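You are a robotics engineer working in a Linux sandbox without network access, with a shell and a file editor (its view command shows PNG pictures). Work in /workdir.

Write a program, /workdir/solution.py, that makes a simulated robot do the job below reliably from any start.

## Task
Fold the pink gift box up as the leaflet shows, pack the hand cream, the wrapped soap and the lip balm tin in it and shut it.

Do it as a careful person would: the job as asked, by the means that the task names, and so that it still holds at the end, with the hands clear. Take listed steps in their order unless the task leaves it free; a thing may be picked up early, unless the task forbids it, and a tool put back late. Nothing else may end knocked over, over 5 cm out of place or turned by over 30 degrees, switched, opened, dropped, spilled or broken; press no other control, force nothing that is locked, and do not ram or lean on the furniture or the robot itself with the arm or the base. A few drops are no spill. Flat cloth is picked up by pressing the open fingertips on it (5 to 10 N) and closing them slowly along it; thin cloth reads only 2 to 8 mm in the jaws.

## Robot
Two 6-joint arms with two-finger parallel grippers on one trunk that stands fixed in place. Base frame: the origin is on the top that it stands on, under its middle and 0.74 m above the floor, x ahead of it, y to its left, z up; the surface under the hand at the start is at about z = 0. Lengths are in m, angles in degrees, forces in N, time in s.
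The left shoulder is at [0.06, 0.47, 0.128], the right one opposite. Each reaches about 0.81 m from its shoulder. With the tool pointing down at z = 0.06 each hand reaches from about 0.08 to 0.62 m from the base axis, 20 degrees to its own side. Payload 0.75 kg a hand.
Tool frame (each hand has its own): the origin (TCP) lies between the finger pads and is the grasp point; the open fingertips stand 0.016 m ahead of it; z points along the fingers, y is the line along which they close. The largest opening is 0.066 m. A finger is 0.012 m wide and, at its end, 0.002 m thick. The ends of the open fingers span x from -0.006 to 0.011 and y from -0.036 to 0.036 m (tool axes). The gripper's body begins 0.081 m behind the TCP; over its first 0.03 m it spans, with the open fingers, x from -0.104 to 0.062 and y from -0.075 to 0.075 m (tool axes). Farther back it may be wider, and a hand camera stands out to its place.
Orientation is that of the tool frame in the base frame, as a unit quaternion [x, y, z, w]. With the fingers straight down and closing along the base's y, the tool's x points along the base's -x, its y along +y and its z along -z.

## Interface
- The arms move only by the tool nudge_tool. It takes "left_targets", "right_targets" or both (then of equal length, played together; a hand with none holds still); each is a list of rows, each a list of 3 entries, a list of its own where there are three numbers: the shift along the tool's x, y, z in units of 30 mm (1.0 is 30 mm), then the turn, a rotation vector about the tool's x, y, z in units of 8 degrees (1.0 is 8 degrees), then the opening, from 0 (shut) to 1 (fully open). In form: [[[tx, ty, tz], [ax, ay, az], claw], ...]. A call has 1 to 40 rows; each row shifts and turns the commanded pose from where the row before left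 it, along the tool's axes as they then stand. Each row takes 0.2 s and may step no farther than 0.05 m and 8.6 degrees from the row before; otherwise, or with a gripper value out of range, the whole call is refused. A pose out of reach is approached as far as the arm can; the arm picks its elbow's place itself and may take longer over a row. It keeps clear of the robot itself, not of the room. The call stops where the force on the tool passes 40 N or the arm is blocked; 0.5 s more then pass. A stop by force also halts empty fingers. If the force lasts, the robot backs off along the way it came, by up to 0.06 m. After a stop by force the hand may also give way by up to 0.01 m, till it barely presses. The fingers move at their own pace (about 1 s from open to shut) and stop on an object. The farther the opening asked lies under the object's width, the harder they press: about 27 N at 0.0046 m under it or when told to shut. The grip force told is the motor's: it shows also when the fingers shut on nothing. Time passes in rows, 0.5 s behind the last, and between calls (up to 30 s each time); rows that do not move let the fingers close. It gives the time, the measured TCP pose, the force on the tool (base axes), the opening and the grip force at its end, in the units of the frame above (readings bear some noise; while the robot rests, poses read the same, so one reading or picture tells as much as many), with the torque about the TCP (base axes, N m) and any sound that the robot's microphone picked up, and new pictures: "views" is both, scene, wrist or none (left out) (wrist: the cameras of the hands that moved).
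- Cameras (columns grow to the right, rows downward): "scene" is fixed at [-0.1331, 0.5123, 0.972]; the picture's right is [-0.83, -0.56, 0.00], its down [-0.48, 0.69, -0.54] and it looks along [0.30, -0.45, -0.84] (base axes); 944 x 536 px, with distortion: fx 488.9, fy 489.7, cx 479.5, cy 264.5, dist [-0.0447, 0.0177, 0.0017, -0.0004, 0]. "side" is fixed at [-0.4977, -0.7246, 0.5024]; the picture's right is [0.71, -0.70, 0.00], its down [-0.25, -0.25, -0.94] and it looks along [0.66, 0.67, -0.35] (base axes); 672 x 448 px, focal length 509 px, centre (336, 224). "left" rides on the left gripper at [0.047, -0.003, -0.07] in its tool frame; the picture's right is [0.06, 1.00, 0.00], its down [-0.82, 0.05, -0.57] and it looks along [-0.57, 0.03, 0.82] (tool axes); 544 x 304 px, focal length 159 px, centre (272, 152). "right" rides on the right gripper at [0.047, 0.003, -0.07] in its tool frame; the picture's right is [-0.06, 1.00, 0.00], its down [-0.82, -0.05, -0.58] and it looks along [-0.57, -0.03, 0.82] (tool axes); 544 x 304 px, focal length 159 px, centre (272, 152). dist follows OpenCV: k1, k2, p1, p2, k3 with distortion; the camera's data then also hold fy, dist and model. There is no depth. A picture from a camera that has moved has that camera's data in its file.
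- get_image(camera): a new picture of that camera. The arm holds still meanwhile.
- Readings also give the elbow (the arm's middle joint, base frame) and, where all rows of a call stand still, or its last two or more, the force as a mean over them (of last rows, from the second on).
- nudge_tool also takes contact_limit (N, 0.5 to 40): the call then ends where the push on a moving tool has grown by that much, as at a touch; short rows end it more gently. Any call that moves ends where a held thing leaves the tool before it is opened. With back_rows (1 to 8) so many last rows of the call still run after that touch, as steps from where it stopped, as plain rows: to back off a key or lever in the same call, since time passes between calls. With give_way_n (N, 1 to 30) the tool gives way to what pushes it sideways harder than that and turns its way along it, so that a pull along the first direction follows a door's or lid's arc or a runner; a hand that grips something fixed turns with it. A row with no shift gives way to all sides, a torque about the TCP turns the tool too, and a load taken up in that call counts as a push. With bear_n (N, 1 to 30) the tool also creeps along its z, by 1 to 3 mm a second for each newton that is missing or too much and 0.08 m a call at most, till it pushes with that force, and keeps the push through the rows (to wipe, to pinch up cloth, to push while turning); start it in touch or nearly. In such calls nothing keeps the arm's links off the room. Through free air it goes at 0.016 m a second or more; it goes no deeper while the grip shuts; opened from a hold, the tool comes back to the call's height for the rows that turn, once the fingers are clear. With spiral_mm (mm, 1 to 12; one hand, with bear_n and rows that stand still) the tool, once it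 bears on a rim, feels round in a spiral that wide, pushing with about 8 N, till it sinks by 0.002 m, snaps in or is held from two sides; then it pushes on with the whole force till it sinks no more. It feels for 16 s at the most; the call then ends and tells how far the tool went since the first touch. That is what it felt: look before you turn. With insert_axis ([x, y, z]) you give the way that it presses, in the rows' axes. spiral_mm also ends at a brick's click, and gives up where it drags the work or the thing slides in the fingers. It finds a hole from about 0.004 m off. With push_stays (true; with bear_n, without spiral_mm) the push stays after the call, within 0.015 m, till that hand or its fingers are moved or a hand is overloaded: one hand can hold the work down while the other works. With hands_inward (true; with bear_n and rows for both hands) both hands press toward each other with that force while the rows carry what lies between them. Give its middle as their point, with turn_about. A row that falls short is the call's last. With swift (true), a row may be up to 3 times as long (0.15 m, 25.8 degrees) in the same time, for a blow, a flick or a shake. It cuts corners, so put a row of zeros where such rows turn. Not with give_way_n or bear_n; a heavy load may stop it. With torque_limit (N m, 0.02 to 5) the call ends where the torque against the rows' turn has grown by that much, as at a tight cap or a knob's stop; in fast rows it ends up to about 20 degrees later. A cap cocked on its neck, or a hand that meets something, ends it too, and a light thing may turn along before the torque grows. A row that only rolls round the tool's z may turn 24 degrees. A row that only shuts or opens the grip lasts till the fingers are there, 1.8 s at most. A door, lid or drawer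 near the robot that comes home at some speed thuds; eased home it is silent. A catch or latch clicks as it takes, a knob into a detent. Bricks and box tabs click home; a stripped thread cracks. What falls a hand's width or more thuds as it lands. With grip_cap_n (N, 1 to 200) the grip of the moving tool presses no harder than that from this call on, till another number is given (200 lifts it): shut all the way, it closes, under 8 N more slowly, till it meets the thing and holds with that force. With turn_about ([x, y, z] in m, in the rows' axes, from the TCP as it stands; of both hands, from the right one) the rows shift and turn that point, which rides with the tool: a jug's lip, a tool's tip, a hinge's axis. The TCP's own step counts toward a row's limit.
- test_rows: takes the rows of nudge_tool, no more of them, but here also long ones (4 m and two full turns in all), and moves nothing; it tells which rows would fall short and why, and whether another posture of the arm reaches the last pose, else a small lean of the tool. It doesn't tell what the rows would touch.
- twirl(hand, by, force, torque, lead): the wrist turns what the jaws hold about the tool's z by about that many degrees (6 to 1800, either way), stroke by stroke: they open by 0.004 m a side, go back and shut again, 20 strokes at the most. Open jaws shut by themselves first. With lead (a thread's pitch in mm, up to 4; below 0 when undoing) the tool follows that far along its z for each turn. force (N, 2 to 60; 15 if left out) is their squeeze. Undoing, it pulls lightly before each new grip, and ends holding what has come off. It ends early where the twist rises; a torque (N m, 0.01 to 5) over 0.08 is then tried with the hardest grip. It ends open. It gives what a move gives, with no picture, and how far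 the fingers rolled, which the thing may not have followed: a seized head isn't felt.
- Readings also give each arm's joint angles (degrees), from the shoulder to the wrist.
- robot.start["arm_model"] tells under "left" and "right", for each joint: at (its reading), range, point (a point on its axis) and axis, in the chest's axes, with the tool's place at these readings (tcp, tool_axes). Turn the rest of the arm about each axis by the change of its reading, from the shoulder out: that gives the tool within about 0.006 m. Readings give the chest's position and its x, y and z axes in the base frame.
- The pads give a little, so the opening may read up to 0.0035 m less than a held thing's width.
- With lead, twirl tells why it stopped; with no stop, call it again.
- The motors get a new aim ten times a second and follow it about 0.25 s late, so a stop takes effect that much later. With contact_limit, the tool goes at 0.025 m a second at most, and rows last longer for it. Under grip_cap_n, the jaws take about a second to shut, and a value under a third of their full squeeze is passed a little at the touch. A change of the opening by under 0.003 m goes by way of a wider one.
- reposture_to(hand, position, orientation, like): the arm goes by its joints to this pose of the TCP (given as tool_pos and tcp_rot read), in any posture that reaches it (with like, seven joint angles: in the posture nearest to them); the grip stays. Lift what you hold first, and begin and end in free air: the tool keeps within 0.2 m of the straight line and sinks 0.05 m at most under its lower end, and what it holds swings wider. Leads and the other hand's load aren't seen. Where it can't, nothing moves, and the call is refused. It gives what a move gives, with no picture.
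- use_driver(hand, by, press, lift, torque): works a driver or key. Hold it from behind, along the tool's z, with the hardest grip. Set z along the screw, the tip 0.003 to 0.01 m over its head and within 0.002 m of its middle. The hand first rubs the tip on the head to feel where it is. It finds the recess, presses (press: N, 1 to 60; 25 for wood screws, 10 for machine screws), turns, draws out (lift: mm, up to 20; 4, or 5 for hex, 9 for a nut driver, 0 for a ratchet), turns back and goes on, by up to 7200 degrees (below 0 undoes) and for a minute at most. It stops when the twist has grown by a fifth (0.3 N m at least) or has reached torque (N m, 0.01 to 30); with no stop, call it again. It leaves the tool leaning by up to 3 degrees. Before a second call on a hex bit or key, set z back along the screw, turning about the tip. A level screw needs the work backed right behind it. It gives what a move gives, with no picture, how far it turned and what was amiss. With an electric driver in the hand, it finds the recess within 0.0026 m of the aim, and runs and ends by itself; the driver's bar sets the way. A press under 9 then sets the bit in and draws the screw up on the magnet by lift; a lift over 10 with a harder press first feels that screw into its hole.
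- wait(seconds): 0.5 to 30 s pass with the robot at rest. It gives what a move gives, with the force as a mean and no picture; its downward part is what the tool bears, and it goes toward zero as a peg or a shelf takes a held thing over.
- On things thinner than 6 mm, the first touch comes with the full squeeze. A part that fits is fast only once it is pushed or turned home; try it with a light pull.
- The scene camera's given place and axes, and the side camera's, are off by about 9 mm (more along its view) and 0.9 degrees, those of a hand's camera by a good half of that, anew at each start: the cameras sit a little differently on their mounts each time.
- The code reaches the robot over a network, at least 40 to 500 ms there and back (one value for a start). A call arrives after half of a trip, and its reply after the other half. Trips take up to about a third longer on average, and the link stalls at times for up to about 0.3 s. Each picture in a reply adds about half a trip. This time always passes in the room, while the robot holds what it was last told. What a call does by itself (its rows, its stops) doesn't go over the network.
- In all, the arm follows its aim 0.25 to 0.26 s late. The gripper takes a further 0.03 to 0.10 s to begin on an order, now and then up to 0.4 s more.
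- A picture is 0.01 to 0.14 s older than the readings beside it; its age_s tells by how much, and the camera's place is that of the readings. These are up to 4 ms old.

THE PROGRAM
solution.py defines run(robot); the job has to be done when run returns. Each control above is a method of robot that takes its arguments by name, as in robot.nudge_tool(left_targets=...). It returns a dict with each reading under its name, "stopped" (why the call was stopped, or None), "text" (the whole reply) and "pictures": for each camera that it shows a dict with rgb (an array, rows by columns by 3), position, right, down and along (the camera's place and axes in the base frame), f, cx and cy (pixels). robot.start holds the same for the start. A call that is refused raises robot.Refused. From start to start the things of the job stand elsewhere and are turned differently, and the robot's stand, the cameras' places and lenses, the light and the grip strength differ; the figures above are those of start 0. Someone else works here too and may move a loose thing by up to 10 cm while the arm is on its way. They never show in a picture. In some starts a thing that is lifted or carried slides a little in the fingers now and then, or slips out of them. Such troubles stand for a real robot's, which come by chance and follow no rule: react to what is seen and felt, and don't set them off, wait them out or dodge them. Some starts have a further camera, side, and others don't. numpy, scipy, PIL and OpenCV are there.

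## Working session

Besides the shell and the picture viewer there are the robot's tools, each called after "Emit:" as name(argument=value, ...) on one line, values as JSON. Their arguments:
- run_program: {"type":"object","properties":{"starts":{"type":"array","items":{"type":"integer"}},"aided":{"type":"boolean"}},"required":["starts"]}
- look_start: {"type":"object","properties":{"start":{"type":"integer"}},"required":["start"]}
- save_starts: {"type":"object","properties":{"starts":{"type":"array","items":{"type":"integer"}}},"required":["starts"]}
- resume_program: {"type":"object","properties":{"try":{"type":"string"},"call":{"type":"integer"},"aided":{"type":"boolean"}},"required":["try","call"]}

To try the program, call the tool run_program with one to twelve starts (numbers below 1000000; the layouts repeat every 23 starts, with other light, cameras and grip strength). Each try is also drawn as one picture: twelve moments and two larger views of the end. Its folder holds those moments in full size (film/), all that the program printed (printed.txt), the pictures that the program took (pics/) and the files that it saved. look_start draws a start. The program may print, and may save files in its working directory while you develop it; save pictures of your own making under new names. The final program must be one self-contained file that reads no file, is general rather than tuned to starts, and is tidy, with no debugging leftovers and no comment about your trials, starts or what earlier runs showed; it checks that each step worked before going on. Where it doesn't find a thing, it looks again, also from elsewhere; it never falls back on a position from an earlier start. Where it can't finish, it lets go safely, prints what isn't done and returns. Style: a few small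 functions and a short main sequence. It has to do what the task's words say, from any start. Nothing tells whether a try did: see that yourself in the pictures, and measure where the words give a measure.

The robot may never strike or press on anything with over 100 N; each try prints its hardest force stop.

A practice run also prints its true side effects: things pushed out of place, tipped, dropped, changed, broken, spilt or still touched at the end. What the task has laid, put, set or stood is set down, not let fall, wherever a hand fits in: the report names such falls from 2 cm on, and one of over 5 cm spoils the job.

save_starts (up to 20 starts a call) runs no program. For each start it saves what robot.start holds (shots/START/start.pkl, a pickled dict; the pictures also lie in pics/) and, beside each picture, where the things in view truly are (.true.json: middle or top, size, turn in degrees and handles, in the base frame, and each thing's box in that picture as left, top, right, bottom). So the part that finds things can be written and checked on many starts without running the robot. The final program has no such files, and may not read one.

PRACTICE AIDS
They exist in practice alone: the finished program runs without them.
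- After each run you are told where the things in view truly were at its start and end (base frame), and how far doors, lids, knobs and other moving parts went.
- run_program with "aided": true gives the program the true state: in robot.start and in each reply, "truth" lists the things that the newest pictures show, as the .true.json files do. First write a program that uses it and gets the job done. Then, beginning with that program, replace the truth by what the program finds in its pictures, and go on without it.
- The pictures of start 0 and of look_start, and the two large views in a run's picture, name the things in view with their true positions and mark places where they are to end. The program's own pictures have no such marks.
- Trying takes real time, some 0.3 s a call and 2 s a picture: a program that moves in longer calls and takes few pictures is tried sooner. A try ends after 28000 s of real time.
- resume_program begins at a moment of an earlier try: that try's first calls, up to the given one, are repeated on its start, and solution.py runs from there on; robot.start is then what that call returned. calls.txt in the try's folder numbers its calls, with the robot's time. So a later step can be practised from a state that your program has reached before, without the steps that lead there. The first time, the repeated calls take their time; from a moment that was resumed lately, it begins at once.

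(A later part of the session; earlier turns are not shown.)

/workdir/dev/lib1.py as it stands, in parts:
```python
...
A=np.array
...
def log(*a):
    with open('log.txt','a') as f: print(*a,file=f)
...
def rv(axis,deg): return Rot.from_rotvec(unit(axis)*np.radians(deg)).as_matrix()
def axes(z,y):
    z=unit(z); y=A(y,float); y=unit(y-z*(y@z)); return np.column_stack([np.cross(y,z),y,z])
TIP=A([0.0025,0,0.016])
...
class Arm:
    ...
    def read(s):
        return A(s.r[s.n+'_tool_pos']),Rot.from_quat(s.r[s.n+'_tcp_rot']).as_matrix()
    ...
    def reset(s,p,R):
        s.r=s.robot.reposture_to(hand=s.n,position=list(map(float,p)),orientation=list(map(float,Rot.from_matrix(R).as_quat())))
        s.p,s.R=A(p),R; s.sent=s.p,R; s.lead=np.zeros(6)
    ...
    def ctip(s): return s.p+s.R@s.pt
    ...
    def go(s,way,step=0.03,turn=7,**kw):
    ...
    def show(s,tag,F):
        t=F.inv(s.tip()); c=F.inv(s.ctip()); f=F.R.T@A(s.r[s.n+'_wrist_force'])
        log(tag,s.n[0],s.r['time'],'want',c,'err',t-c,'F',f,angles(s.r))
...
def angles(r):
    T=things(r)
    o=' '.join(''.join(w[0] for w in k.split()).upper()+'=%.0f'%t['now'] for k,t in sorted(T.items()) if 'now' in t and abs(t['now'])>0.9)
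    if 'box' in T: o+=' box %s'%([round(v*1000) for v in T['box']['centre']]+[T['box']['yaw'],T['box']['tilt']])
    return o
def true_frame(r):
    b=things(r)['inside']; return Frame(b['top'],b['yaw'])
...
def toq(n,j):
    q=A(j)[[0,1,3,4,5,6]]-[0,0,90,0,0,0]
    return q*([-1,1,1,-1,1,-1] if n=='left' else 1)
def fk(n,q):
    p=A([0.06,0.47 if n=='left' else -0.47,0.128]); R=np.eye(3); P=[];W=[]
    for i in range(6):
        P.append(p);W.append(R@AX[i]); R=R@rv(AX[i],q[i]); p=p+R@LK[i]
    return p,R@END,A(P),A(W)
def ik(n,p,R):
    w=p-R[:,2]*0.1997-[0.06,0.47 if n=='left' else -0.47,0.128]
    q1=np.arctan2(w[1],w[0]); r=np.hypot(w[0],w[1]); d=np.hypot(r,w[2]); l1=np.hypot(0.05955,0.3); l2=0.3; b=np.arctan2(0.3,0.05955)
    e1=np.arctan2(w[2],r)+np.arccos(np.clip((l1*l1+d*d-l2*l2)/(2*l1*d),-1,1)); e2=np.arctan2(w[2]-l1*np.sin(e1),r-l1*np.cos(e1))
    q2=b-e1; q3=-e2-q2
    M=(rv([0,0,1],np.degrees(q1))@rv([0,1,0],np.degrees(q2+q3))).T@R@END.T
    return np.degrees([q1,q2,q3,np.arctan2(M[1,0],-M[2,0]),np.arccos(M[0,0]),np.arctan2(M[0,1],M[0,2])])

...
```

Emit:
run_program(starts=[5], aided=true)

```text
start 5: the program ran to its end; ended at 81 s after 69 calls; force stops 0; side effects: gift is still touched; picture: runs/018_start5/film.png
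truly, at the start (base frame, m): pink gift box middle [0.166, -0.078, 0.002], turned -175.0 degrees; hand cream middle [0.233, 0.257, 0.019], turned -99.0 degrees; pink gift box inside top [0.166, -0.079, 0.003], turned -175.0 degrees; wrapped soap middle [0.16, 0.268, 0.019], turned -99.0 degrees; lip balm tin middle [0.085, 0.28, 0.019], turned -99.0 degrees; pink gift box left front ear middle [0.264, 0.043, 0.002], turned to -0.0 degrees (shut 90.0, open 0.0); pink gift box left side middle [0.273, -0.069, 0.002], turned to -0.0 degrees (shut 90.0, open 0.0); gift box leaflet middle [0.501, 0.029, 0.133], turned -83.0 degrees; pink gift box front wall middle [0.157, 0.034, 0.002], turned to -0.0 degrees (shut 90.0, open 0.0); pink gift box wall top middle [0.155, 0.063, 0.002], turned to -0.0 degrees (shut 90.0, open 0.0); pink gift box inner wall middle [0.153, 0.091, 0.002], turned to -0.0 degrees (shut 90.0, open 0.0); pink gift box left back ear middle [0.282, -0.181, 0.002], turned to 0.0 degrees (shut 90.0, open 0.0); pink gift box back wall middle [0.175, -0.19, 0.002], turned to -0.0 degrees (shut 90.0, open 0.0); pink gift box right front ear middle [0.05, 0.026, 0.002], turned to -0.0 degrees (shut 90.0, open 0.0); pink gift box right side middle [0.059, -0.086, 0.002], turned to -0.0 degrees (shut 90.0, open 0.0); gift goods board middle [0.158, 0.268, 0.005], turned -99.0 degrees
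truly, at the end (base frame, m): pink gift box middle [0.161, -0.07, 0.002], turned -172.0 degrees; hand cream middle [0.233, 0.257, 0.019], turned -99.0 degrees; pink gift box inside top [0.161, -0.072, 0.003], turned -172.0 degrees; wrapped soap middle [0.16, 0.268, 0.019], turned -99.0 degrees; lip balm tin middle [0.085, 0.28, 0.019], turned -99.0 degrees; pink gift box back wall middle [0.176, -0.181, 0.002], turned to 0.2 degrees (shut 90.0, open 0.0); pink gift box left side middle [0.266, -0.056, 0.007], turned to 13.2 degrees (shut 90.0, open 0.0); pink gift box left front ear middle [0.251, 0.056, 0.007], turned to 0.0 degrees (shut 90.0, open 0.0); pink gift box left back ear middle [0.281, -0.166, 0.007], turned to 0.1 degrees (shut 90.0, open 0.0); pink gift box right side middle [0.054, -0.085, 0.002], turned to 0.1 degrees (shut 90.0, open 0.0); pink gift box right back ear middle [0.07, -0.196, 0.002], turned to 0.1 degrees (shut 90.0, open 0.0); pink gift box front wall middle [0.145, 0.041, 0.002], turned to -0.0 degrees (shut 90.0, open 0.0); pink gift box wall top middle [0.141, 0.07, 0.002], turned to -0.0 degrees (shut 90.0, open 0.0); pink gift box lid middle [0.191, -0.287, 0.002], turned to -0.2 degrees (shut 90.0, open 0.0); pink gift box inner wall middle [0.137, 0.098, 0.002], turned to -0.0 degrees (shut 90.0, open 0.0); pink gift box left lid wing middle [0.287, -0.278, 0.002], turned to -0.0 degrees (shut 90.0, open 0.0)
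truly, parts that move: pink gift box left front ear turns from 90 (shut) to 0 (open) degrees: -0 at the start, -0 to -0 on the way, 0 at the end; pink gift box left side turns from 90 (shut) to 0 (open) degrees: -0 at the start, -0 to 35.8 on the way, 13.2 at the end; pink gift box front wall turns from 90 (shut) to 0 (open) degrees: -0 at the start, -0 to 0.2 on the way, -0 at the end; pink gift box wall top turns from 90 (shut) to 0 (open) degrees: -0 at the start, -0 to -0 on the way, -0 at the end; pink gift box inner wall turns from 90 (shut) to 0 (open) degrees: -0 at the start, -0 to -0 on the way, -0 at the end; pink gift box left back ear turns from 90 (shut) to 0 (open) degrees: 0 at the start, 0 to 0.1 on the way, 0.1 at the end; pink gift box back wall turns from 90 (shut) to 0 (open) degrees: -0 at the start, -0 to 0.2 on the way, 0.2 at the end; pink gift box right front ear turns from 90 (shut) to 0 (open) degrees: -0 at the start, -0 to -0 on the way, -0 at the end
```

```bash
cd /workdir && cat $(ls -d runs/*|tail -1)/log.txt | cut -c1-170
```

```text
above r 8.9 want [-5. 40. 25.] err [ 1.6  3.1 -0. ] F [0.6 2.1 1.2]  box [166, -78, 2, -175.0, 0]
press r 11.0 want [-5. 40. -6.] err [-0.5 -2.4  8.8] F [ 2.8  5.5 17.4]  box [169, -73, 2, -176.0, 0]
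p20
down [-135.4  -51.4    1.7] F [-0.5  1.2  6.3] tilt [ 3.3 -0.5] ang 0.0 edge z 0.0 [-81.4  -2.3]
in [-127.9  -53.8    1.9] F [-10.6   6.5   5.5] tilt [2.1 0.3] ang 0.0 edge z 0.0 [-80.4  -3.4]
low0.4 [-127.   -54.5    2. ] F [-9.2  3.7  2.3] tilt [2.1 0.1] ang 0.0 edge z 0.0 [-79.4  -3.5]
low0.2 [-126.   -55.4    2.1] F [-9.3  4.2 -2.1] tilt [ 2.  -0.1] ang 0.1 edge z 0.1 [-79.5  -4.5]
low0.0 [-125.7  -55.6    4.2] F [-9.1  2.4 -1.8] tilt [ 1.9 -0. ] ang 2.4 edge z 2.1 [-78.5  -4.5]
a6 [-124.8  -56.4    7.2] F [-7.5 -0.2 -4. ] tilt [ 2.2 -0.5] ang 5.6 edge z 5.0 [-78.5  -4.5]
a9 [-124.6  -55.6   10.6] F [-5.6  4.1 -2. ] tilt [ 2.2 -0.3] ang 5.1 edge z 4.5 [-78.6  -5.5]
a12 [-110.9  -49.2   15.9] F [-1.1  3.3 -1.1] tilt [3.  0.8] ang 0.4 edge z 0.4 [-78.6  -5.5]
p26
down [-136.8  -51.6    1.7] F [-0.4 -0.5  2.9] tilt [ 3.3 -0.6] ang 0.4 edge z 0.4 [-81.6  -2.9]
in [-126.7  -54.3    2. ] F [-12.5   6.6   4.5] tilt [1.7 0.2] ang 0.2 edge z 0.2 [-79.7  -4.1]
low0.4 [-125.9  -55.1    2. ] F [-12.6   4.9   1.4] tilt [1.7 0. ] ang 0.2 edge z 0.2 [-79.7  -4.1]
low0.2 [-125.4  -55.7    2.2] F [-10.5   3.6  -1. ] tilt [ 1.6 -0. ] ang 0.3 edge z 0.3 [-78.7  -5.2]
low0.0 [-124.5  -56.2    5.4] F [-10.7   2.7  -1.5] tilt [1.7 0. ] ang 3.8 edge z 3.4 [-78.7  -5.2]
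a6 [-124.1  -57.     8. ] F [-8.1 -2.8 -4.3] tilt [ 1.8 -0.2] ang 6.8 edge z 6.0 [-78.8  -6.2]
a9 [-124.   -57.     9.3] F [-8.8 -1.8 -2.8] tilt [ 1.8 -0.4] ang 8.1 edge z 7.2 [-77.8  -6.2]
a12 [-123.7  -57.1    9.7] F [-8.8 -0.9 -3.9] tilt [ 1.8 -0.2] ang 9.0 edge z 8.0 [-77.8  -6.2]
a15 [-123.5  -57.    11.6] F [-7.7 -0.4 -4.5] tilt [ 1.8 -0.4] ang 10.8 edge z 9.6 [-77.8  -6.2]
a18 [-123.   -57.2   13.6] F [-8.7 -1.7 -4.8] tilt [ 1.8 -0.5] ang 13.2 edge z 11.6 [-77.8  -6.2]
a21 [-122.8  -57.5   14.4] F [-7.7 -1.6 -4.9] tilt [ 2.  -0.5] ang 14.1 edge z 12.4 [-77.8  -6.2]
a24 [-122.3  -57.3   16.3] F [-6.3 -1.6 -4.9] tilt [ 2.2 -0.6] ang 16.3 edge z 14.3 [-77.8  -6.2]
a27 [-121.7  -57.4   18.6] F [-7.6 -2.  -5.1] tilt [ 2.2 -0.6] ang 19.1 edge z 16.7 [-77.8  -6.2]
a30 [-120.7  -57.5   21.3] F [-7.3 -2.5 -4.5] tilt [ 2.1 -0.7] ang 22.1 edge z 19.2 [-77.8  -6.2]
a33 [-120.1  -57.2   23.9] F [-9.7 -0.5 -2.4] tilt [ 2.1 -0.6] ang 24.1 edge z 20.8 [-77.8  -6.2]
a36 [-104.4  -49.7   31. ] F [-1.3  2.5 -0.8] tilt [2.9 0.5] ang 5.4 edge z 4.8 [-77.8  -6.2]
a39 [-103.7  -49.6   32.7] F [-0.6  2.3 -1.6] tilt [2.9 0.5] ang 5.4 edge z 4.8 [-77.8  -6.2]
p20f
down [-137.5  -52.     4.1] F [-0.9  0.6  1.6] tilt [ 1.7 -0.3] ang 5.4 edge z 4.8 [-81.9  -2. ]
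in [-129.   -53.3    3. ] F [-9.8  6.2  5.1] tilt [0.7 0.2] ang 5.9 edge z 5.2 [-81.9  -2. ]
low0.4 [-128.8  -53.6    3.1] F [-10.2   3.2   1.3] tilt [0.7 0.2] ang 6.0 edge z 5.3 [-81.9  -2. ]
low0.2 [-128.2  -54.1    3. ] F [-10.5   4.2  -1.1] tilt [0.7 0.1] ang 6.2 edge z 5.5 [-81.   -3.2]
low0.0 [-127.5  -54.9    6.4] F [-9.   3.3 -1.1] tilt [0.7 0.3] ang 9.8 edge z 8.7 [-81.   -3.2]
a6 [-126.6  -54.3   10.2] F [-8.1  4.5 -0.3] tilt [-4.9  0.1] ang 13.8 edge z 12.2 [-81.   -3.2]
a9 [-126.1  -54.1   13.9] F [-8.3  4.9 -0.3] tilt [-7.9  0.2] ang 17.6 edge z 15.4 [-81.   -3.2]
a12 [-125.1  -53.8   17.3] F [-7.1  2.1  1.1] tilt [-10.8   0.2] ang 20.4 edge z 17.8 [-81.   -3.2]
a15 [-124.2  -53.1   20.9] F [-6.6  1.6  2.8] tilt [-13.7   0.3] ang 22.6 edge z 19.6 [-81.   -3.2]
a18 [-116.6  -50.9   24.3] F [-2.4  4.2  4. ] tilt [-16.2   0.8] ang 6.3 edge z 5.6 [-81.   -3.2]
a21 [-110.   -48.3   27.4] F [0.3 4.3 1.4] tilt [-18.6   1.4] ang 6.3 edge z 5.6 [-81.   -3.2]
a24 [-109.   -48.1   30.9] F [0.6 2.5 2.2] tilt [-21.6   1.5] ang 6.3 edge z 5.6 [-81.   -3.2]
a27 [-108.9  -49.3   34.3] F [ 0.   2.7 -0.4] tilt [-24.3   1.2] ang 6.3 edge z 5.6 [-81.   -3.2]
a30 [-108.7  -49.3   38.3] F [-0.8  0.2  0. ] tilt [-26.8   1.4] ang 6.3 edge z 5.6 [-81.   -3.2]
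a33 [-108.   -48.2   43.8] F [-0.5  0.2  0. ] tilt [-29.5   1.9] ang 6.3 edge z 5.6 [-81.   -3.2]
a36 [-111.9  -49.8   47.8] F [-1.7 -1.3  0.4] tilt [-31.7   1.7] ang 6.3 edge z 5.6 [-81.   -3.2]
a39 [-111.5  -49.4   50.9] F [-1.  -1.  -1.3] tilt [-34.3   1.6] ang 6.3 edge z 5.6 [-81.   -3.2]
p20l
down [-134.8  -51.9    1.5] F [ 0.8 -0.7  4.6] tilt [12.4 -0.6] ang 6.3 edge z 5.6 [-80.9  -2.2]
in [-127.2  -52.4    1.8] F [-11.2   5.8   4.7] tilt [11.1  0.5] ang 6.2 edge z 5.5 [-80.9  -2.2]
low0.4 [-127.1  -52.7    1.8] F [-11.3   6.9   2.4] tilt [11.   0.6] ang 6.2 edge z 5.5 [-80.9  -2.2]
low0.2 [-126.6  -53.7    2. ] F [-10.2   6.5   0.3] tilt [11.   0.4] ang 6.7 edge z 6.0 [-81.   -3.2]
low0.0 [-125.9  -54.     4.9] F [-9.   2.  -1.8] tilt [10.8  0.6] ang 9.9 edge z 8.8 [-80.   -3.3]
a6 [-125.6  -54.1    7.1] F [-6.8 -0.6 -1.8] tilt [10.8  0.4] ang 12.5 edge z 11.0 [-80.   -3.3]
a9 [-125.2  -54.2    9.7] F [-5.8 -0.8 -2.4] tilt [11.1  0.3] ang 15.5 edge z 13.6 [-80.   -3.3]
a12 [-124.6  -54.3   11.1] F [-7.  -0.5 -3.8] tilt [11.   0.2] ang 17.0 edge z 14.9 [-80.   -3.3]
a15 [-124.1  -54.2   12.4] F [-6.4  0.5 -3.7] tilt [11.   0.2] ang 18.5 edge z 16.2 [-80.   -3.3]
a18 [-123.6  -54.2   14.9] F [-5.2 -2.3 -4.1] tilt [11.1  0.1] ang 21.5 edge z 18.7 [-80.   -3.3]
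a21 [-123.   -54.    15.8] F [-6.   0.1 -4.2] tilt [11.2 -0. ] ang 22.6 edge z 19.6 [-80.   -3.3]
a24 [-122.6  -54.3   16.9] F [-5.2 -0.6 -4.5] tilt [11.3 -0.1] ang 24.0 edge z 20.7 [-80.   -3.3]
a27 [-121.7  -54.1   19. ] F [-5.6 -0.4 -5.2] tilt [11.1 -0.2] ang 26.8 edge z 23.0 [-80.   -3.3]
a30 [-120.6  -54.1   21.3] F [-4.6 -0.  -5.3] tilt [11.1 -0.3] ang 29.4 edge z 25.0 [-80.   -3.3]
a33 [-119.5  -54.2   23.4] F [-4.8  0.3 -3.9] tilt [11.1 -0.3] ang 32.0 edge z 27.0 [-80.   -3.3]
a36 [-118.6  -54.3   24.6] F [-4.5  1.3 -4.5] tilt [11.1 -0.3] ang 34.0 edge z 28.5 [-80.   -3.3]
a39 [-117.7  -54.3   26.1] F [-5.1 -0.9 -4.6] tilt [11.1 -0.3] ang 35.8 edge z 29.8 [-80.   -3.3]
off [-144.6  -52.6   46.4] F [ 0.8 -5.5  0. ] tilt [14.9 -0.2] ang 13.2 edge z 11.6 [-80.   -3.3]
```

```bash
cd /workdir && cat > dev/e1.py <<'EOF'
def run(robot):
    L,R=Arm(robot,'left'),Arm(robot,'right'); F=true_frame(robot.start)
    L.reset(*L.read()); Y=-40
    L.pt=TIP+[0,0.033,0]
    lean=lambda a,t=0,y=0:F.R@rv([0,0,1],y)@axes([np.tan(np.radians(a)),t,-1],[-1,0,0])
    arc=lambda r,a:F(-81.5-r*np.cos(np.radians(a)),Y,1.5+r*np.sin(np.radians(a)))
    L.pt=TIP
    L.go([(F(-145,Y,60),lean(20),0),(F(-142,Y,15),)]); L.low=0.7
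    L.go([(F(-140,Y,5),),(F(-120,Y,5),)],step=0.005); L.show('in',F); L.low=False
    L.go([(arc(36,15),),(arc(36,30),)],step=0.01); L.show('30',F)
    for a in (45,60,75,90):
        L.go([(arc(36,a),lean(20,0.2))],step=0.01); L.show('fold%d'%a,F)
    for top in (150,180,210):
      for a in range(105,top+1,15):
        L.go([(arc(40,a),lean(10,0.2))],step=0.01); L.show('fold%d'%a,F)
      for a in range(top-15,70,-15):
        L.go([(arc(40,a),)],step=0.01); L.show('back%d'%a,F)
      L.go([(arc(40,30),)],step=0.01); L.show('free',F)
    log(angles(robot.wait(seconds=30)))
    L.go([(arc(40,a),) for a in range(45,211,15)],step=0.01,views='both');L.show('again',F)
    log(angles(robot.wait(seconds=30)))
    L.go([(arc(40,a),) for a in range(210,20,-15)],step=0.01);L.show('free',F)
    log(angles(robot.wait(seconds=30)))
    L.go([(L.ctip(),)],views='both'); log(L.r['right_wrist_force'])
EOF
cat dev/lib1.py dev/e1.py > solution.py
```

```text
(no output)
```

Emit:
resume_program(try="018_start5", call=69, aided=true)

```text
start 5: the program ran to its end; ended at 245 s after 56 calls; force stops 0; side effects: gift is still touched; picture: runs/019_start5/film.png
truly, at the start (base frame, m): pink gift box middle [0.166, -0.078, 0.002], turned -175.0 degrees; hand cream middle [0.233, 0.257, 0.019], turned -99.0 degrees; pink gift box inside top [0.166, -0.079, 0.003], turned -175.0 degrees; wrapped soap middle [0.16, 0.268, 0.019], turned -99.0 degrees; lip balm tin middle [0.085, 0.28, 0.019], turned -99.0 degrees; pink gift box left front ear middle [0.264, 0.043, 0.002], turned to -0.0 degrees (shut 90.0, open 0.0); pink gift box left side middle [0.273, -0.069, 0.002], turned to -0.0 degrees (shut 90.0, open 0.0); gift box leaflet middle [0.501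, 0.029, 0.133], turned -83.0 degrees; pink gift box front wall middle [0.157, 0.034, 0.002], turned to -0.0 degrees (shut 90.0, open 0.0); pink gift box wall top middle [0.155, 0.063, 0.002], turned to -0.0 degrees (shut 90.0, open 0.0); pink gift box inner wall middle [0.153, 0.091, 0.002], turned to -0.0 degrees (shut 90.0, open 0.0); pink gift box left back ear middle [0.282, -0.181, 0.002], turned to 0.0 degrees (shut 90.0, open 0.0); pink gift box back wall middle [0.175, -0.19, 0.002], turned to -0.0 degrees (shut 90.0, open 0.0); pink gift box right front ear middle [0.05, 0.026, 0.002], turned to -0.0 degrees (shut 90.0, open 0.0); pink gift box right side middle [0.059, -0.086, 0.002], turned to -0.0 degrees (shut 90.0, open 0.0); gift goods board middle [0.158, 0.268, 0.005], turned -99.0 degrees
truly, at the end (base frame, m): pink gift box middle [0.151, -0.071, 0.002], turned -166.0 degrees; hand cream middle [0.233, 0.257, 0.019], turned -99.0 degrees; pink gift box inside top [0.152, -0.072, 0.003], turned -166.0 degrees; wrapped soap middle [0.16, 0.268, 0.019], turned -99.0 degrees; lip balm tin middle [0.085, 0.28, 0.019], turned -99.0 degrees; pink gift box left side middle [0.242, -0.048, 0.024], turned to 63.5 degrees (shut 90.0, open 0.0); pink gift box back wall middle [0.178, -0.18, 0.002], turned to 0.2 degrees (shut 90.0, open 0.0); pink gift box left front ear middle [0.214, 0.061, 0.024], turned to 0.0 degrees (shut 90.0, open 0.0); pink gift box left back ear middle [0.269, -0.157, 0.024], turned to -1.2 degrees (shut 90.0, open 0.0); pink gift box right side middle [0.047, -0.096, 0.002], turned to 0.1 degrees (shut 90.0, open 0.0); pink gift box right back ear middle [0.074, -0.205, 0.002], turned to 0.1 degrees (shut 90.0, open 0.0); pink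 gift box front wall middle [0.124, 0.038, 0.002], turned to 0.3 degrees (shut 90.0, open 0.0); pink gift box lid middle [0.204, -0.283, 0.002], turned to -0.2 degrees (shut 90.0, open 0.0); pink gift box wall top middle [0.117, 0.066, 0.002], turned to -0.0 degrees (shut 90.0, open 0.0); pink gift box left lid wing middle [0.299, -0.263, 0.002], turned to -0.0 degrees (shut 90.0, open 0.0); pink gift box inner wall middle [0.111, 0.094, 0.002], turned to -0.0 degrees (shut 90.0, open 0.0)
truly, parts that move: pink gift box left front ear turns from 90 (shut) to 0 (open) degrees: -0 at the start, -0 to -0 on the way, 0 at the end; pink gift box left side turns from 90 (shut) to 0 (open) degrees: -0 at the start, -0 to 109 on the way, 63.5 at the end; pink gift box front wall turns from 90 (shut) to 0 (open) degrees: -0 at the start, -0 to 0.9 on the way, 0.3 at the end; pink gift box wall top turns from 90 (shut) to 0 (open) degrees: -0 at the start, -0 to -0 on the way, -0 at the end; pink gift box inner wall turns from 90 (shut) to 0 (open) degrees: -0 at the start, -0 to -0 on the way, -0 at the end; pink gift box left back ear turns from 90 (shut) to 0 (open) degrees: 0 at the start, -8.1 to 0.1 on the way, -1.2 at the end; pink gift box back wall turns from 90 (shut) to 0 (open) degrees: -0 at the start, -0 to 0.2 on the way, 0.2 at the end; pink gift box right front ear turns from 90 (shut) to 0 (open) degrees: -0 at the start, -0 to -0 on the way, -0 at the end
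```

```bash
cd /workdir && cat $(ls -d runs/*|tail -1)/log.txt | cut -c1-170; ls $(ls -d runs/*|tail -1)/pics
```

```text
in l 86.1 want [-120.  -40.    5.] err [-11.3  -2.9  -4.9] F [-8.   4.6  7.5] LS=13 box [161, -70, 2, -172.0, 0]
30 l 87.4 want [-112.7  -40.    19.5] err [-9.4 -2.8 -0.8] F [-8.5  6.5 -3. ] LS=36 box [161, -70, 2, -172.0, 0]
fold45 l 88.5 want [-107.  -40.   27.] err [-9.9 -1.7  0.4] F [-7.3  7.2 -0.9] LS=45 box [160, -70, 2, -172.0, 0]
fold60 l 89.4 want [-99.5 -40.   32.7] err [-11.2  -1.8   0.4] F [-7.3  6.  -1. ] LS=54 box [160, -70, 2, -172.0, 0]
fold75 l 90.3 want [-90.8 -40.   36.3] err [-10.1  -1.7   2.7] F [-6.4  5.1  0.5] LS=67 box [160, -70, 2, -172.0, 0]
fold90 l 91.2 want [-81.5 -40.   37.5] err [-10.9  -1.9   4.7] F [-6.7  1.3  2.6] LS=77 box [160, -70, 2, -172.0, 0]
fold105 l 92.3 want [-71.1 -40.   40.1] err [-8.2 -1.1  4.7] F [-4.4  3.3  2.5] LS=94 box [160, -70, 2, -172.0, 0]
fold120 l 93.5 want [-61.5 -40.   36.1] err [-9.4 -0.7  5.6] F [-4.7  4.9  2.1] LS=104 box [160, -70, 2, -172.0, 0]
fold135 l 94.6 want [-53.2 -40.   29.8] err [-16.4  -0.3   6. ] F [-8.1  4.2  1.7] LBE=-8 LS=109 box [160, -70, 2, -172.0, 0]
fold150 l 95.7 want [-46.9 -40.   21.5] err [-24.6   1.1   7.5] F [-13.1   0.7  10.4] LBE=-8 LS=109 box [160, -70, 1, -172.0, 0]
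back135 l 96.8 want [-53.2 -40.   29.8] err [-16.9  -1.8   1.8] F [-7.1  0.5 -2.6] LBE=-7 LS=109 box [160, -70, 2, -172.0, 0]
back120 l 97.9 want [-61.5 -40.   36.1] err [-8.  -1.   1.9] F [-2.7 -1.6  0.4] LBE=-2 LS=107 box [160, -70, 2, -172.0, 0]
back105 l 99.0 want [-71.1 -40.   40.1] err [-3.6 -0.9  2.1] F [ 0.6 -4.4 -1. ] LBE=-1 LS=98 box [160, -70, 2, -172.0, 0]
back90 l 100.2 want [-81.5 -40.   41.5] err [-3.4 -0.7 -2.3] F [-0.3 -4.1  0.7] LBE=-1 LS=88 box [160, -70, 2, -172.0, 0]
back75 l 101.3 want [-91.9 -40.   40.1] err [-0.9 -0.6 -2.3] F [ 0.3 -3.6  1.1] LBE=-1 LS=79 box [160, -70, 2, -172.0, 0]
free l 102.8 want [-116.1  -40.    21.5] err [ 1.  -1.8 -3.8] F [ 0.8 -3.3 -0.3] LBE=-1 LS=60 box [160, -70, 2, -172.0, 0]
fold105 l 104.5 want [-71.1 -40.   40.1] err [-6.6 -1.3 -2.2] F [-4.2  4.4 -2.1] LBE=-1 LS=96 box [160, -70, 2, -172.0, 0]
fold120 l 105.6 want [-61.5 -40.   36.1] err [-9.2 -1.2  0.9] F [-5.5  5.7  0.6] LBE=-1 LS=105 box [160, -70, 2, -172.0, 0]
fold135 l 106.7 want [-53.2 -40.   29.8] err [-15.6  -0.6   5. ] F [-8.8  1.3  4.7] LBE=-7 LS=109 box [160, -70, 2, -172.0, 0]
fold150 l 107.8 want [-46.9 -40.   21.5] err [-23.9   0.3   7.1] F [-12.    0.5  10.9] LBE=-7 LS=109 box [160, -70, 1, -172.0, 0]
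fold165 l 108.9 want [-42.9 -40.   11.9] err [-29.6   1.8  11.2] F [-16.2   0.4  14.3] LBE=-7 LS=109 box [160, -70, 1, -172.0, 0]
fold180 l 110.0 want [-41.5 -40.    1.5] err [-32.8   3.6  14.7] F [-20.    0.8  15.9] LBE=-7 LS=109 box [159, -70, 1, -171.0, 0]
back165 l 111.1 want [-42.9 -40.   11.9] err [-26.    0.4   6.2] F [-11.7  -0.2   0.2] LBE=-3 LS=109 box [155, -70, 2, -169.0, 0]
back150 l 112.2 want [-46.9 -40.   21.5] err [-19.6  -2.4   1.3] F [-7.3  0.1 -1.3] LBE=-2 LS=109 box [155, -70, 2, -169.0, 0]
back135 l 113.3 want [-53.2 -40.   29.8] err [-11.   -2.5   0.5] F [-4.8 -0.  -1.1] LBE=-1 LS=108 box [155, -70, 2, -169.0, 0]
back120 l 114.4 want [-61.5 -40.   36.1] err [-5.5 -2.2  0.4] F [-2.1  0.1 -3.1] LBE=-1 LS=101 box [155, -70, 2, -169.0, 0]
back105 l 115.5 want [-71.1 -40.   40.1] err [-2.  -1.6  1.8] F [-0.5 -1.1  0.1] LBE=-1 LS=93 box [155, -70, 2, -169.0, 0]
back90 l 116.6 want [-81.5 -40.   41.5] err [-1.5 -1.4 -2.9] F [ 0.4 -4.   1.2] LBE=-1 LS=82 box [155, -70, 2, -169.0, 0]
back75 l 117.7 want [-91.9 -40.   40.1] err [-0.2 -1.4 -4.2] F [ 1.7 -5.9  0. ] LBE=-1 LS=72 box [155, -70, 2, -169.0, 0]
free l 119.2 want [-116.1  -40.    21.5] err [ 2.2 -0.7 -4.4] F [ 1.2 -3.6 -1. ] LBE=-1 LS=63 box [155, -70, 2, -169.0, 0]
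fold105 l 121.0 want [-71.1 -40.   40.1] err [-5.3 -1.4 -0.3] F [-4.   5.5 -1.6] LBE=-1 LS=90 box [155, -70, 2, -169.0, 0]
fold120 l 122.1 want [-61.5 -40.   36.1] err [-5.8 -0.8  2.9] F [-2.9  3.9  1.4] LBE=-1 LS=100 box [155, -70, 2, -169.0, 0]
fold135 l 123.2 want [-53.2 -40.   29.8] err [-9.2  0.1  5.5] F [-4.9  1.6  3.3] LBE=-2 LS=109 box [155, -70, 2, -169.0, 0]
fold150 l 124.3 want [-46.9 -40.   21.5] err [-18.3   0.5   5.1] F [-10.9  -0.6   9.4] LBE=-2 LS=109 box [155, -70, 1, -169.0, 0]
fold165 l 125.4 want [-42.9 -40.   11.9] err [-23.9   1.8   9. ] F [-13.9   0.   11.4] LBE=-2 LS=109 box [155, -70, 1, -169.0, 0]
fold180 l 126.5 want [-41.5 -40.    1.5] err [-27.6   3.2  12. ] F [-15.6   0.3  13.8] LBE=-2 LS=109 box [155, -70, 1, -169.0, 0]
fold195 l 127.6 want [-42.9 -40.   -8.9] err [-28.9   2.3  12.1] F [-15.7  -3.1  20.9] LBE=-1 LS=105 box [154, -70, 2, -169.0, 0]
fold210 l 128.7 want [-46.9 -40.  -18.5] err [-24.7   2.4  21.8] F [-11.5 -11.1  30.5] LBE=-1 LS=105 box [154, -70, 2, -169.0, 0]
back195 l 129.8 want [-42.9 -40.   -8.9] err [-28.5   1.9  12.3] F [-14.8   1.3   3.6] LBE=-1 LS=105 box [154, -70, 2, -169.0, 0]
back180 l 130.9 want [-41.5 -40.    1.5] err [-26.1  -1.2   3.7] F [-13.2   1.2  -2.2] LBE=-1 LS=104 box [151, -70, 2, -167.0, 0]
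back165 l 132.0 want [-42.9 -40.   11.9] err [-22.9  -3.5  -1.7] F [-9.1 -1.3 -2.9] LBE=-1 LS=104 box [151, -70, 2, -167.0, 0]
back150 l 133.1 want [-46.9 -40.   21.5] err [-16.6  -3.5  -1.6] F [-6.  -0.4 -0.1] LBE=-1 LS=103 box [151, -70, 2, -167.0, 0]
back135 l 134.2 want [-53.2 -40.   29.8] err [-9.1 -2.7 -1.3] F [-3.3  0.7 -2.7] LBE=-1 LS=102 box [151, -70, 2, -167.0, 0]
back120 l 135.3 want [-61.5 -40.   36.1] err [-4.3 -2.  -1.6] F [-1.6 -0.1 -3.5] LBE=-1 LS=97 box [151, -70, 2, -167.0, 0]
back105 l 136.4 want [-71.1 -40.   40.1] err [-2.4 -2.4 -1.8] F [ 0.2 -3.3 -1. ] LBE=-1 LS=87 box [151, -70, 2, -167.0, 0]
back90 l 137.5 want [-81.5 -40.   41.5] err [-1.2 -2.  -4.7] F [ 1.1 -4.9 -0.2] LBE=-1 LS=76 box [151, -70, 2, -167.0, 0]
back75 l 138.6 want [-91.9 -40.   40.1] err [ 0.8 -1.4 -3.7] F [ 1.6 -4.3  0.4] LBE=-1 LS=66 box [151, -70, 2, -167.0, 0]
free l 140.1 want [-116.1  -40.    21.5] err [ 1.4  0.  -4.2] F [ 2.6 -3.6  0.4] LBE=-1 LS=64 box [151, -70, 2, -167.0, 0]
LBE=-1 LS=64 box [152, -70, 2, -167.0, 0]
again l 176.5 want [-46.9 -40.  -18.5] err [-21.9   3.3  21.8] F [ -9.8 -13.3  25.9] LBE=-1 LS=104 box [152, -70, 2, -167.0, 0]
LBE=-1 LS=104 box [152, -71, 2, -167.0, 0]
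free l 213.2 want [-116.1  -40.    21.5] err [ 0.5  0.3 -3.6] F [ 0.9 -2.4 -0.4] LBE=-1 LS=64 box [150, -71, 2, -166.0, 0]
LBE=-1 LS=64 box [151, -71, 2, -166.0, 0]
[-5.3, 0.2, 18.0]
084_left.json
084_left.png
084_scene.json
084_scene.png
146_left.json
146_left.png
146_scene.json
146_scene.png
152_left.json
152_left.png
152_scene.json
152_scene.png
```

```bash
cd /workdir && cat mont.py; python3 mont.py 2 1 runs/019_start5/pics/146_scene.png runs/019_start5/pics/146_left.png; ls runs/019_start5/film
```

```text
import sys,cv2,numpy as np,glob,os
# usage: mont.py cols scale files...
cols=int(sys.argv[1]); sc=float(sys.argv[2]); fs=sys.argv[3:]
crop=os.environ.get('CROP')
ims=[]
for f in fs:
    a=cv2.imread(f)
    if crop:
        x0,y0,x1,y1=map(int,crop.split(',')); a=a[y0:y1,x0:x1]
    a=cv2.resize(a,None,fx=sc,fy=sc,interpolation=cv2.INTER_CUBIC if sc>1 else cv2.INTER_AREA)
    g=float(os.environ.get('GAMMA',0.75)); a=(255*(a/255.)**g).astype(np.uint8)
    cv2.putText(a,os.path.basename(f)[:-4],(3,14),0,0.5,(0,255,255),1); ims.append(a)
h=max(a.shape[0] for a in ims); w=max(a.shape[1] for a in ims)
ims=[cv2.copyMakeBorder(a,0,h-a.shape[0],0,w-a.shape[1],0) for a in ims]
while len(ims)%cols: ims.append(ims[0]*0)
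cv2.imwrite('/workdir/t.png',np.vstack([np.hstack(ims[i:i+cols]) for i in range(0,len(ims),cols)]))
00_0s.png
01_20s.png
02_31s.png
03_47s.png
04_63s.png
05_79s.png
06_87s.png
07_104s.png
08_123s.png
09_171s.png
10_207s.png
11_245s.png
```

View /workdir/t.png

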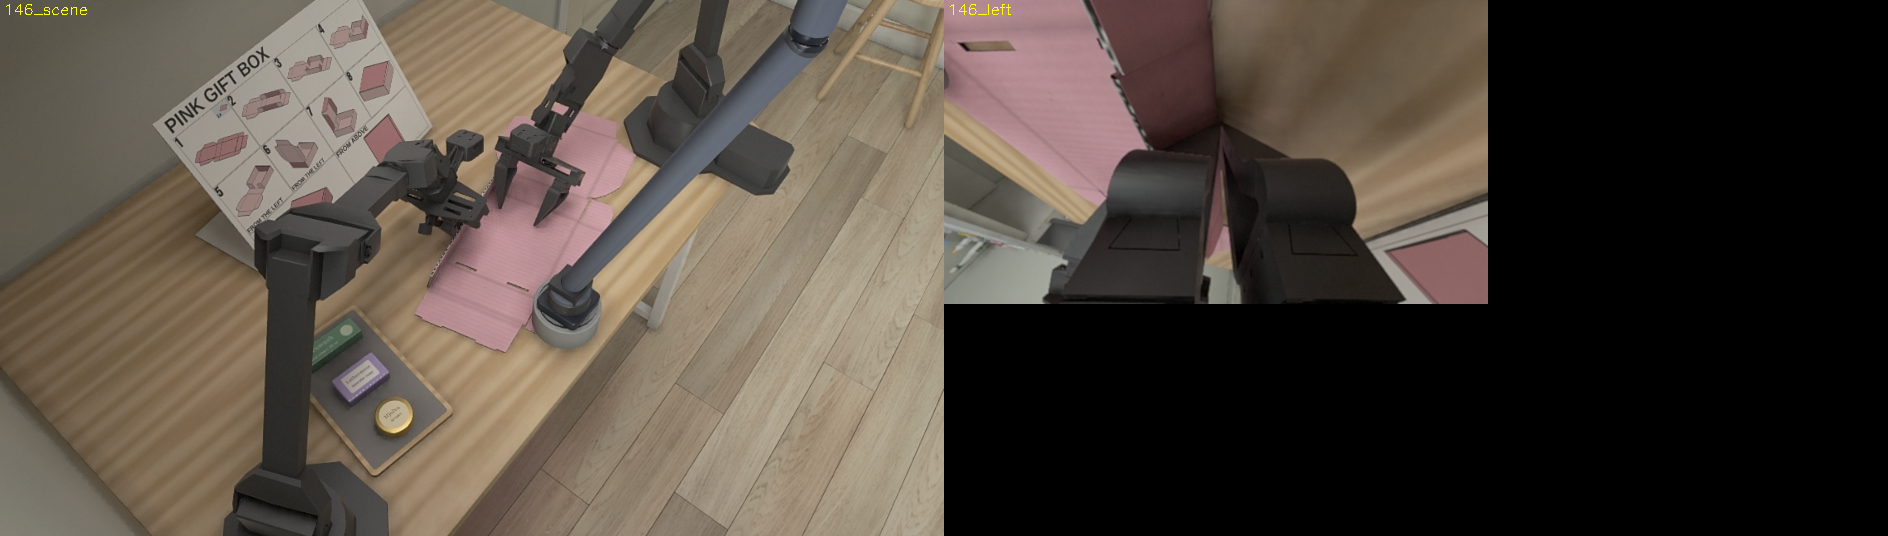

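```bash
cd /workdir && tail -1 runs/019_start5/calls.txt; cat > dev/e1.py <<'EOF'
def run(robot):
    L,R=Arm(robot,'left'),Arm(robot,'right'); F=true_frame(robot.start)
    L.reset(*L.read()); Y=-40
    p,Q=R.read(); R.reset(p+[0,0,0.04],Q)
    R.go([(F(20,40,25),None,0)]); R.go([(F(20,40,-6),)],step=0.005); R.show('press',F); F=true_frame(R.r)
    lean=lambda a,t=0,y=0:F.R@rv([0,0,1],y)@axes([np.tan(np.radians(a)),t,-1],[-1,0,0])
    arc=lambda r,a:F(-81.5-r*np.cos(np.radians(a)),Y,1.5+r*np.sin(np.radians(a)))
    L.go([(F(-145,Y,60),lean(20),0),(F(-142,Y,15),)]); L.low=0.7
    L.go([(F(-140,Y,5),),(F(-120,Y,5),)],step=0.005); L.show('in',F); L.low=False
    L.go([(arc(36,a),lean(20,0.2)) for a in range(15,91,15)],step=0.01); L.show('30',F)
    for top in (150,195):
      for a in range(105,top+1,15):
        L.go([(arc(44,a),lean(10,0.2))],step=0.01); L.show('fold%d'%a,F)
      L.go([(arc(44,a),) for a in range(top,20,-15)],step=0.01);L.show('free',F)
    for t in (1,3,10):
        L.go([(arc(44,a),) for a in range(45,196,15)],step=0.01);L.show('again',F)
        log(angles(robot.wait(seconds=t)))
        L.go([(arc(44,a),) for a in range(195,20,-15)],step=0.01);L.show('free',F)
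    log(angles(robot.wait(seconds=30)))
    L.go([(L.ctip(),)],views='both'); log(L.r['right_wrist_force'])
EOF
cat dev/lib1.py dev/e1.py > solution.py
```

```text
125 244.8 s nudge_tool
```

Emit:
resume_program(try="018_start5", call=69, aided=true)

```text
start 5: the program ran to its end; ended at 196 s after 31 calls; force stops 1, the hardest at 46 N; side effects: gift is still touched; picture: runs/020_start5/film.png
truly, at the start (base frame, m): pink gift box middle [0.166, -0.078, 0.002], turned -175.0 degrees; hand cream middle [0.233, 0.257, 0.019], turned -99.0 degrees; pink gift box inside top [0.166, -0.079, 0.003], turned -175.0 degrees; wrapped soap middle [0.16, 0.268, 0.019], turned -99.0 degrees; lip balm tin middle [0.085, 0.28, 0.019], turned -99.0 degrees; pink gift box left front ear middle [0.264, 0.043, 0.002], turned to -0.0 degrees (shut 90.0, open 0.0); pink gift box left side middle [0.273, -0.069, 0.002], turned to -0.0 degrees (shut 90.0, open 0.0); gift box leaflet middle [0.501, 0.029, 0.133], turned -83.0 degrees; pink gift box front wall middle [0.157, 0.034, 0.002], turned to -0.0 degrees (shut 90.0, open 0.0); pink gift box wall top middle [0.155, 0.063, 0.002], turned to -0.0 degrees (shut 90.0, open 0.0); pink gift box inner wall middle [0.153, 0.091, 0.002], turned to -0.0 degrees (shut 90.0, open 0.0); pink gift box left back ear middle [0.282, -0.181, 0.002], turned to 0.0 degrees (shut 90.0, open 0.0); pink gift box back wall middle [0.175, -0.19, 0.002], turned to -0.0 degrees (shut 90.0, open 0.0); pink gift box right front ear middle [0.05, 0.026, 0.002], turned to -0.0 degrees (shut 90.0, open 0.0); pink gift box right side middle [0.059, -0.086, 0.002], turned to -0.0 degrees (shut 90.0, open 0.0); gift goods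 board middle [0.158, 0.268, 0.005], turned -99.0 degrees
truly, at the end (base frame, m): pink gift box middle [0.124, -0.078, 0.002], turned -162.0 degrees; hand cream middle [0.233, 0.257, 0.019], turned -99.0 degrees; pink gift box inside top [0.124, -0.08, 0.003], turned -162.0 degrees; wrapped soap middle [0.16, 0.268, 0.019], turned -99.0 degrees; lip balm tin middle [0.085, 0.28, 0.019], turned -99.0 degrees; pink gift box back wall middle [0.158, -0.185, 0.002], turned to 0.0 degrees (shut 90.0, open 0.0); pink gift box left side middle [0.2, -0.054, 0.027], turned to 92.7 degrees (shut 90.0, open 0.0); pink gift box left back ear middle [0.249, -0.149, 0.028], turned to -39.1 degrees (shut 90.0, open 0.0); pink gift box left front ear middle [0.186, 0.053, 0.028], turned to -39.0 degrees (shut 90.0, open 0.0); pink gift box right side middle [0.022, -0.11, 0.002], turned to 0.1 degrees (shut 90.0, open 0.0); pink gift box right back ear middle [0.055, -0.217, 0.002], turned to 0.1 degrees (shut 90.0, open 0.0); pink gift box front wall middle [0.09, 0.029, 0.002], turned to 0.0 degrees (shut 90.0, open 0.0); pink gift box lid middle [0.19, -0.287, 0.002], turned to -0.0 degrees (shut 90.0, open 0.0); pink gift box wall top middle [0.081, 0.057, 0.002], turned to -0.0 degrees (shut 90.0, open 0.0); pink gift box left lid wing middle [0.283, -0.261, 0.002], turned to 0.0 degrees (shut 90.0, open 0.0); pink gift box right front ear middle [-0.012, -0.003, 0.002], turned to 0.0 degrees (shut 90.0, open 0.0)
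truly, parts that move: pink gift box left front ear turns from 90 (shut) to 0 (open) degrees: -0 at the start, -75.4 to -0 on the way, -39 at the end; pink gift box left side turns from 90 (shut) to 0 (open) degrees: -0 at the start, -0 to 159.2 on the way, 92.7 at the end; pink gift box front wall turns from 90 (shut) to 0 (open) degrees: -0 at the start, -0 to 0.1 on the way, 0 at the end; pink gift box wall top turns from 90 (shut) to 0 (open) degrees: -0 at the start, -0 to -0 on the way, -0 at the end; pink gift box inner wall turns from 90 (shut) to 0 (open) degrees: -0 at the start, -0 to -0 on the way, -0 at the end; pink gift box left back ear turns from 90 (shut) to 0 (open) degrees: 0 at the start, -75.4 to 0.1 on the way, -39.1 at the end; pink gift box back wall turns from 90 (shut) to 0 (open) degrees: -0 at the start, -0 to 0.2 on the way, 0 at the end; pink gift box right front ear turns from 90 (shut) to 0 (open) degrees: -0 at the start, -0 to -0 on the way, 0 at the end
```

```bash
cd /workdir && cat $(ls -d runs/*|tail -1)/log.txt | cut -c1-170; ls $(ls -d runs/*|tail -1)/pics
```

```text
press r 87.3 want [20. 40. -6.] err [ 0.4 -4.1  9.1] F [ 3.4  5.5 16.5] LS=13 box [160, -69, 2, -172.0, 0]
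in l 91.1 want [-120.  -40.    5.] err [-10.7  -2.5  -4.9] F [-7.8  4.6  7.3] LS=13 box [160, -69, 2, -172.0, 0]
30 l 93.2 want [-81.5 -40.   37.5] err [-12.6  -4.4   2.4] F [-6.9  0.6  1.4] LS=72 box [157, -69, 2, -171.0, 0]
fold105 l 94.3 want [-70.1 -40.   44. ] err [-9.1 -3.2  0.1] F [-5.   1.7  0.4] LS=91 box [157, -69, 2, -171.0, 0]
fold120 l 95.4 want [-59.5 -40.   39.6] err [-10.2  -2.    3.6] F [-4.4  3.1  0.6] LS=102 box [157, -69, 2, -171.0, 0]
fold135 l 96.5 want [-50.4 -40.   32.6] err [-10.7  -1.    6.1] F [-4.6  1.2  1.6] LS=116 box [157, -69, 2, -171.0, 0]
fold150 l 97.6 want [-43.4 -40.   23.5] err [-8.5 -0.1  4.5] F [-3.6 -1.4 12.1] LBE=-4 LFE=-4 LS=137 box [157, -69, 1, -171.0, 0]
free l 101.7 want [-119.6  -40.    23.5] err [ 1.4 -1.2 -3.8] F [ 1.1 -3.4  1.3] LBE=-1 LFE=-1 LS=71 box [157, -68, 2, -171.0, 0]
fold105 l 103.6 want [-70.1 -40.   44. ] err [-4.2 -1.  -0.8] F [-3.4  5.6 -1.1] LBE=-1 LFE=-1 LS=97 box [157, -68, 2, -171.0, 0]
fold120 l 104.7 want [-59.5 -40.   39.6] err [-5.6 -0.9  2.4] F [-3.3  4.8  0.4] LBE=-1 LFE=-1 LS=109 box [157, -68, 2, -171.0, 0]
fold135 l 105.8 want [-50.4 -40.   32.6] err [-6.3 -0.5  4.2] F [-3.4  1.9  2.2] LBE=-1 LFE=-1 LS=123 box [157, -68, 2, -171.0, 0]
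fold150 l 107.0 want [-43.4 -40.   23.5] err [-7.6  0.5  5.2] F [-3.5  0.6 10. ] LBE=-5 LFE=-5 LS=137 box [157, -68, 2, -171.0, 0]
fold165 l 108.2 want [-39.  -40.   12.9] err [-10.7   1.9  12.5] F [-5.3 -3.6 16.2] LBE=-17 LFE=-17 LS=143 box [157, -68, 1, -171.0, 0]
fold180 l 109.4 want [-37.5 -40.    1.5] err [-11.8   3.3  21.3] F [-4.3 -7.  20.5] LBE=-28 LFE=-28 LS=147 box [157, -68, 1, -171.0, 0]
fold195 l 110.5 want [-39.  -40.   -9.9] err [-7.6  3.4 28.3] F [ -1.8 -12.   26.9] LBE=-58 LFE=-58 LS=156 box [157, -68, 1, -171.0, 0]
free l 115.8 want [-119.6  -40.    23.5] err [ 1.6 -1.3 -1.4] F [ 1.3 -2.9  0.5] LBE=-36 LFE=-36 LS=88 box [157, -68, 2, -171.0, 0]
  STOP stopped in row 22 (left hand): the force on the tool passed its limit at 46 N (the readings are from after the stop); the commanded pose is now the measured one
again l 121.2 want [-43.3 -40.1  18.1] err [0. 0. 0.] F [-0.5 -3.5  8. ] LBE=-75 LFE=-75 LS=159 box [157, -68, 2, -171.0, 0]
LBE=-72 LFE=-72 LS=158 box [157, -68, 2, -171.0, 0]
free l 128.6 want [-119.6  -40.    23.5] err [1.5 2.3 6.1] F [ 0.6 -3.3  0.2] LBE=-39 LFE=-39 LS=93 box [150, -69, 2, -169.0, 0]
again l 133.7 want [-39.  -40.   -9.9] err [-1.2  3.  13.4] F [-2.3 -3.1 13.3] LBE=-39 LFE=-39 LS=103 box [125, -77, 2, -163.0, 0]
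LBE=-39 LFE=-39 LS=103 box [125, -77, 2, -163.0, 0]
free l 142.7 want [-119.6  -40.    23.5] err [1.  2.2 6.1] F [ 1.  -2.9 -0.4] LBE=-39 LFE=-39 LS=93 box [125, -77, 2, -163.0, 0]
again l 147.8 want [-39.  -40.   -9.9] err [ 0.5  3.4 13.2] F [-1.3 -5.9 14.8] LBE=-39 LFE=-39 LS=103 box [124, -78, 2, -163.0, 0]
LBE=-39 LFE=-39 LS=102 box [124, -78, 2, -163.0, 0]
free l 163.9 want [-119.6  -40.    23.5] err [1.3 2.  7.6] F [ 1.4 -2.8  0.2] LBE=-39 LFE=-39 LS=93 box [124, -78, 2, -162.0, 0]
LBE=-39 LFE=-39 LS=93 box [124, -78, 2, -162.0, 0]
[0.7, 0.2, 0.9]
085_left.json
085_left.png
085_scene.json
085_scene.png
126_left.json
126_left.png
126_scene.json
126_scene.png
```

```bash
cd /workdir && cat > dev/e4.py <<'EOF'
def run(robot):
    L,R=Arm(robot,'left'),Arm(robot,'right'); rng=np.random.default_rng(1); D=[]
    def rows(s,pc,Rc,m):
        p1,R1=s.sent; dr=Rot.from_matrix(R1.T@Rc).as_rotvec(); out=[]
        for k in range(m):
            Rk=R1@Rot.from_rotvec(dr*k/m).as_matrix()
            out.append([list(map(float,Rk.T@(pc-p1)/m/0.03)),list(map(float,np.degrees(dr/m)/8)),1.0])
        s.sent=pc,Rc; return out
    for (y,yr,z,t) in [(0.3,0.05,0.12,0.2),(0.15,-0.1,0.12,0.0),(-0.05,-0.3,0.12,0.3),(0.05,-0.2,0.15,0.7),(0.25,0.0,0.2,0.6)]:
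        for s,p,sg in ((L,[0.2,y,z],-1),(R,[0.2,yr,z],1)):
            s.reset(A([0.2,-sg*0.3,0.2]),axes([0,0,-1],[-sg,0,0]))
        for s,p,sg in ((L,[0.2,y,z],-1),(R,[0.2,yr,z],1)):
            s.reset(A(p),axes([rng.uniform(-0.3,0.3),sg*t,-1],[-sg,0,0])); s.q0=ik(s.n,*s.sent); s.q=s.q0.copy()
        for i in range(30):
            kw={}
            for s in (L,R):
                if i%3==0: s.goal=s.q0+rng.uniform(-1,1,6)*[4,5,4,8,6,10]; s.d=(s.goal-s.q)
                s.q=s.q+s.d*[0.7,0.2,0.1][i%3]; kw[s.n+'_targets']=rows(s,*fk(s.n,s.q)[:2],[5,2,1][i%3])
            r=robot.nudge_tool(**kw)
            if 'reach' in r['text'] or r['stopped']: log(r['text'][:200])
            for s in (L,R): D.append((s.n,i,s.q,toq(s.n,r[s.n+'_joint angles']),r[s.n+'_tool_pos'],r[s.n+'_tcp_rot'],r[s.n+'_wrist_force'],r[s.n+'_ft_torque']))
    pickle.dump(D,open('id.pkl','wb'))
EOF
cat dev/lib1.py dev/e4.py > solution.py
```

```text
(no output)
```

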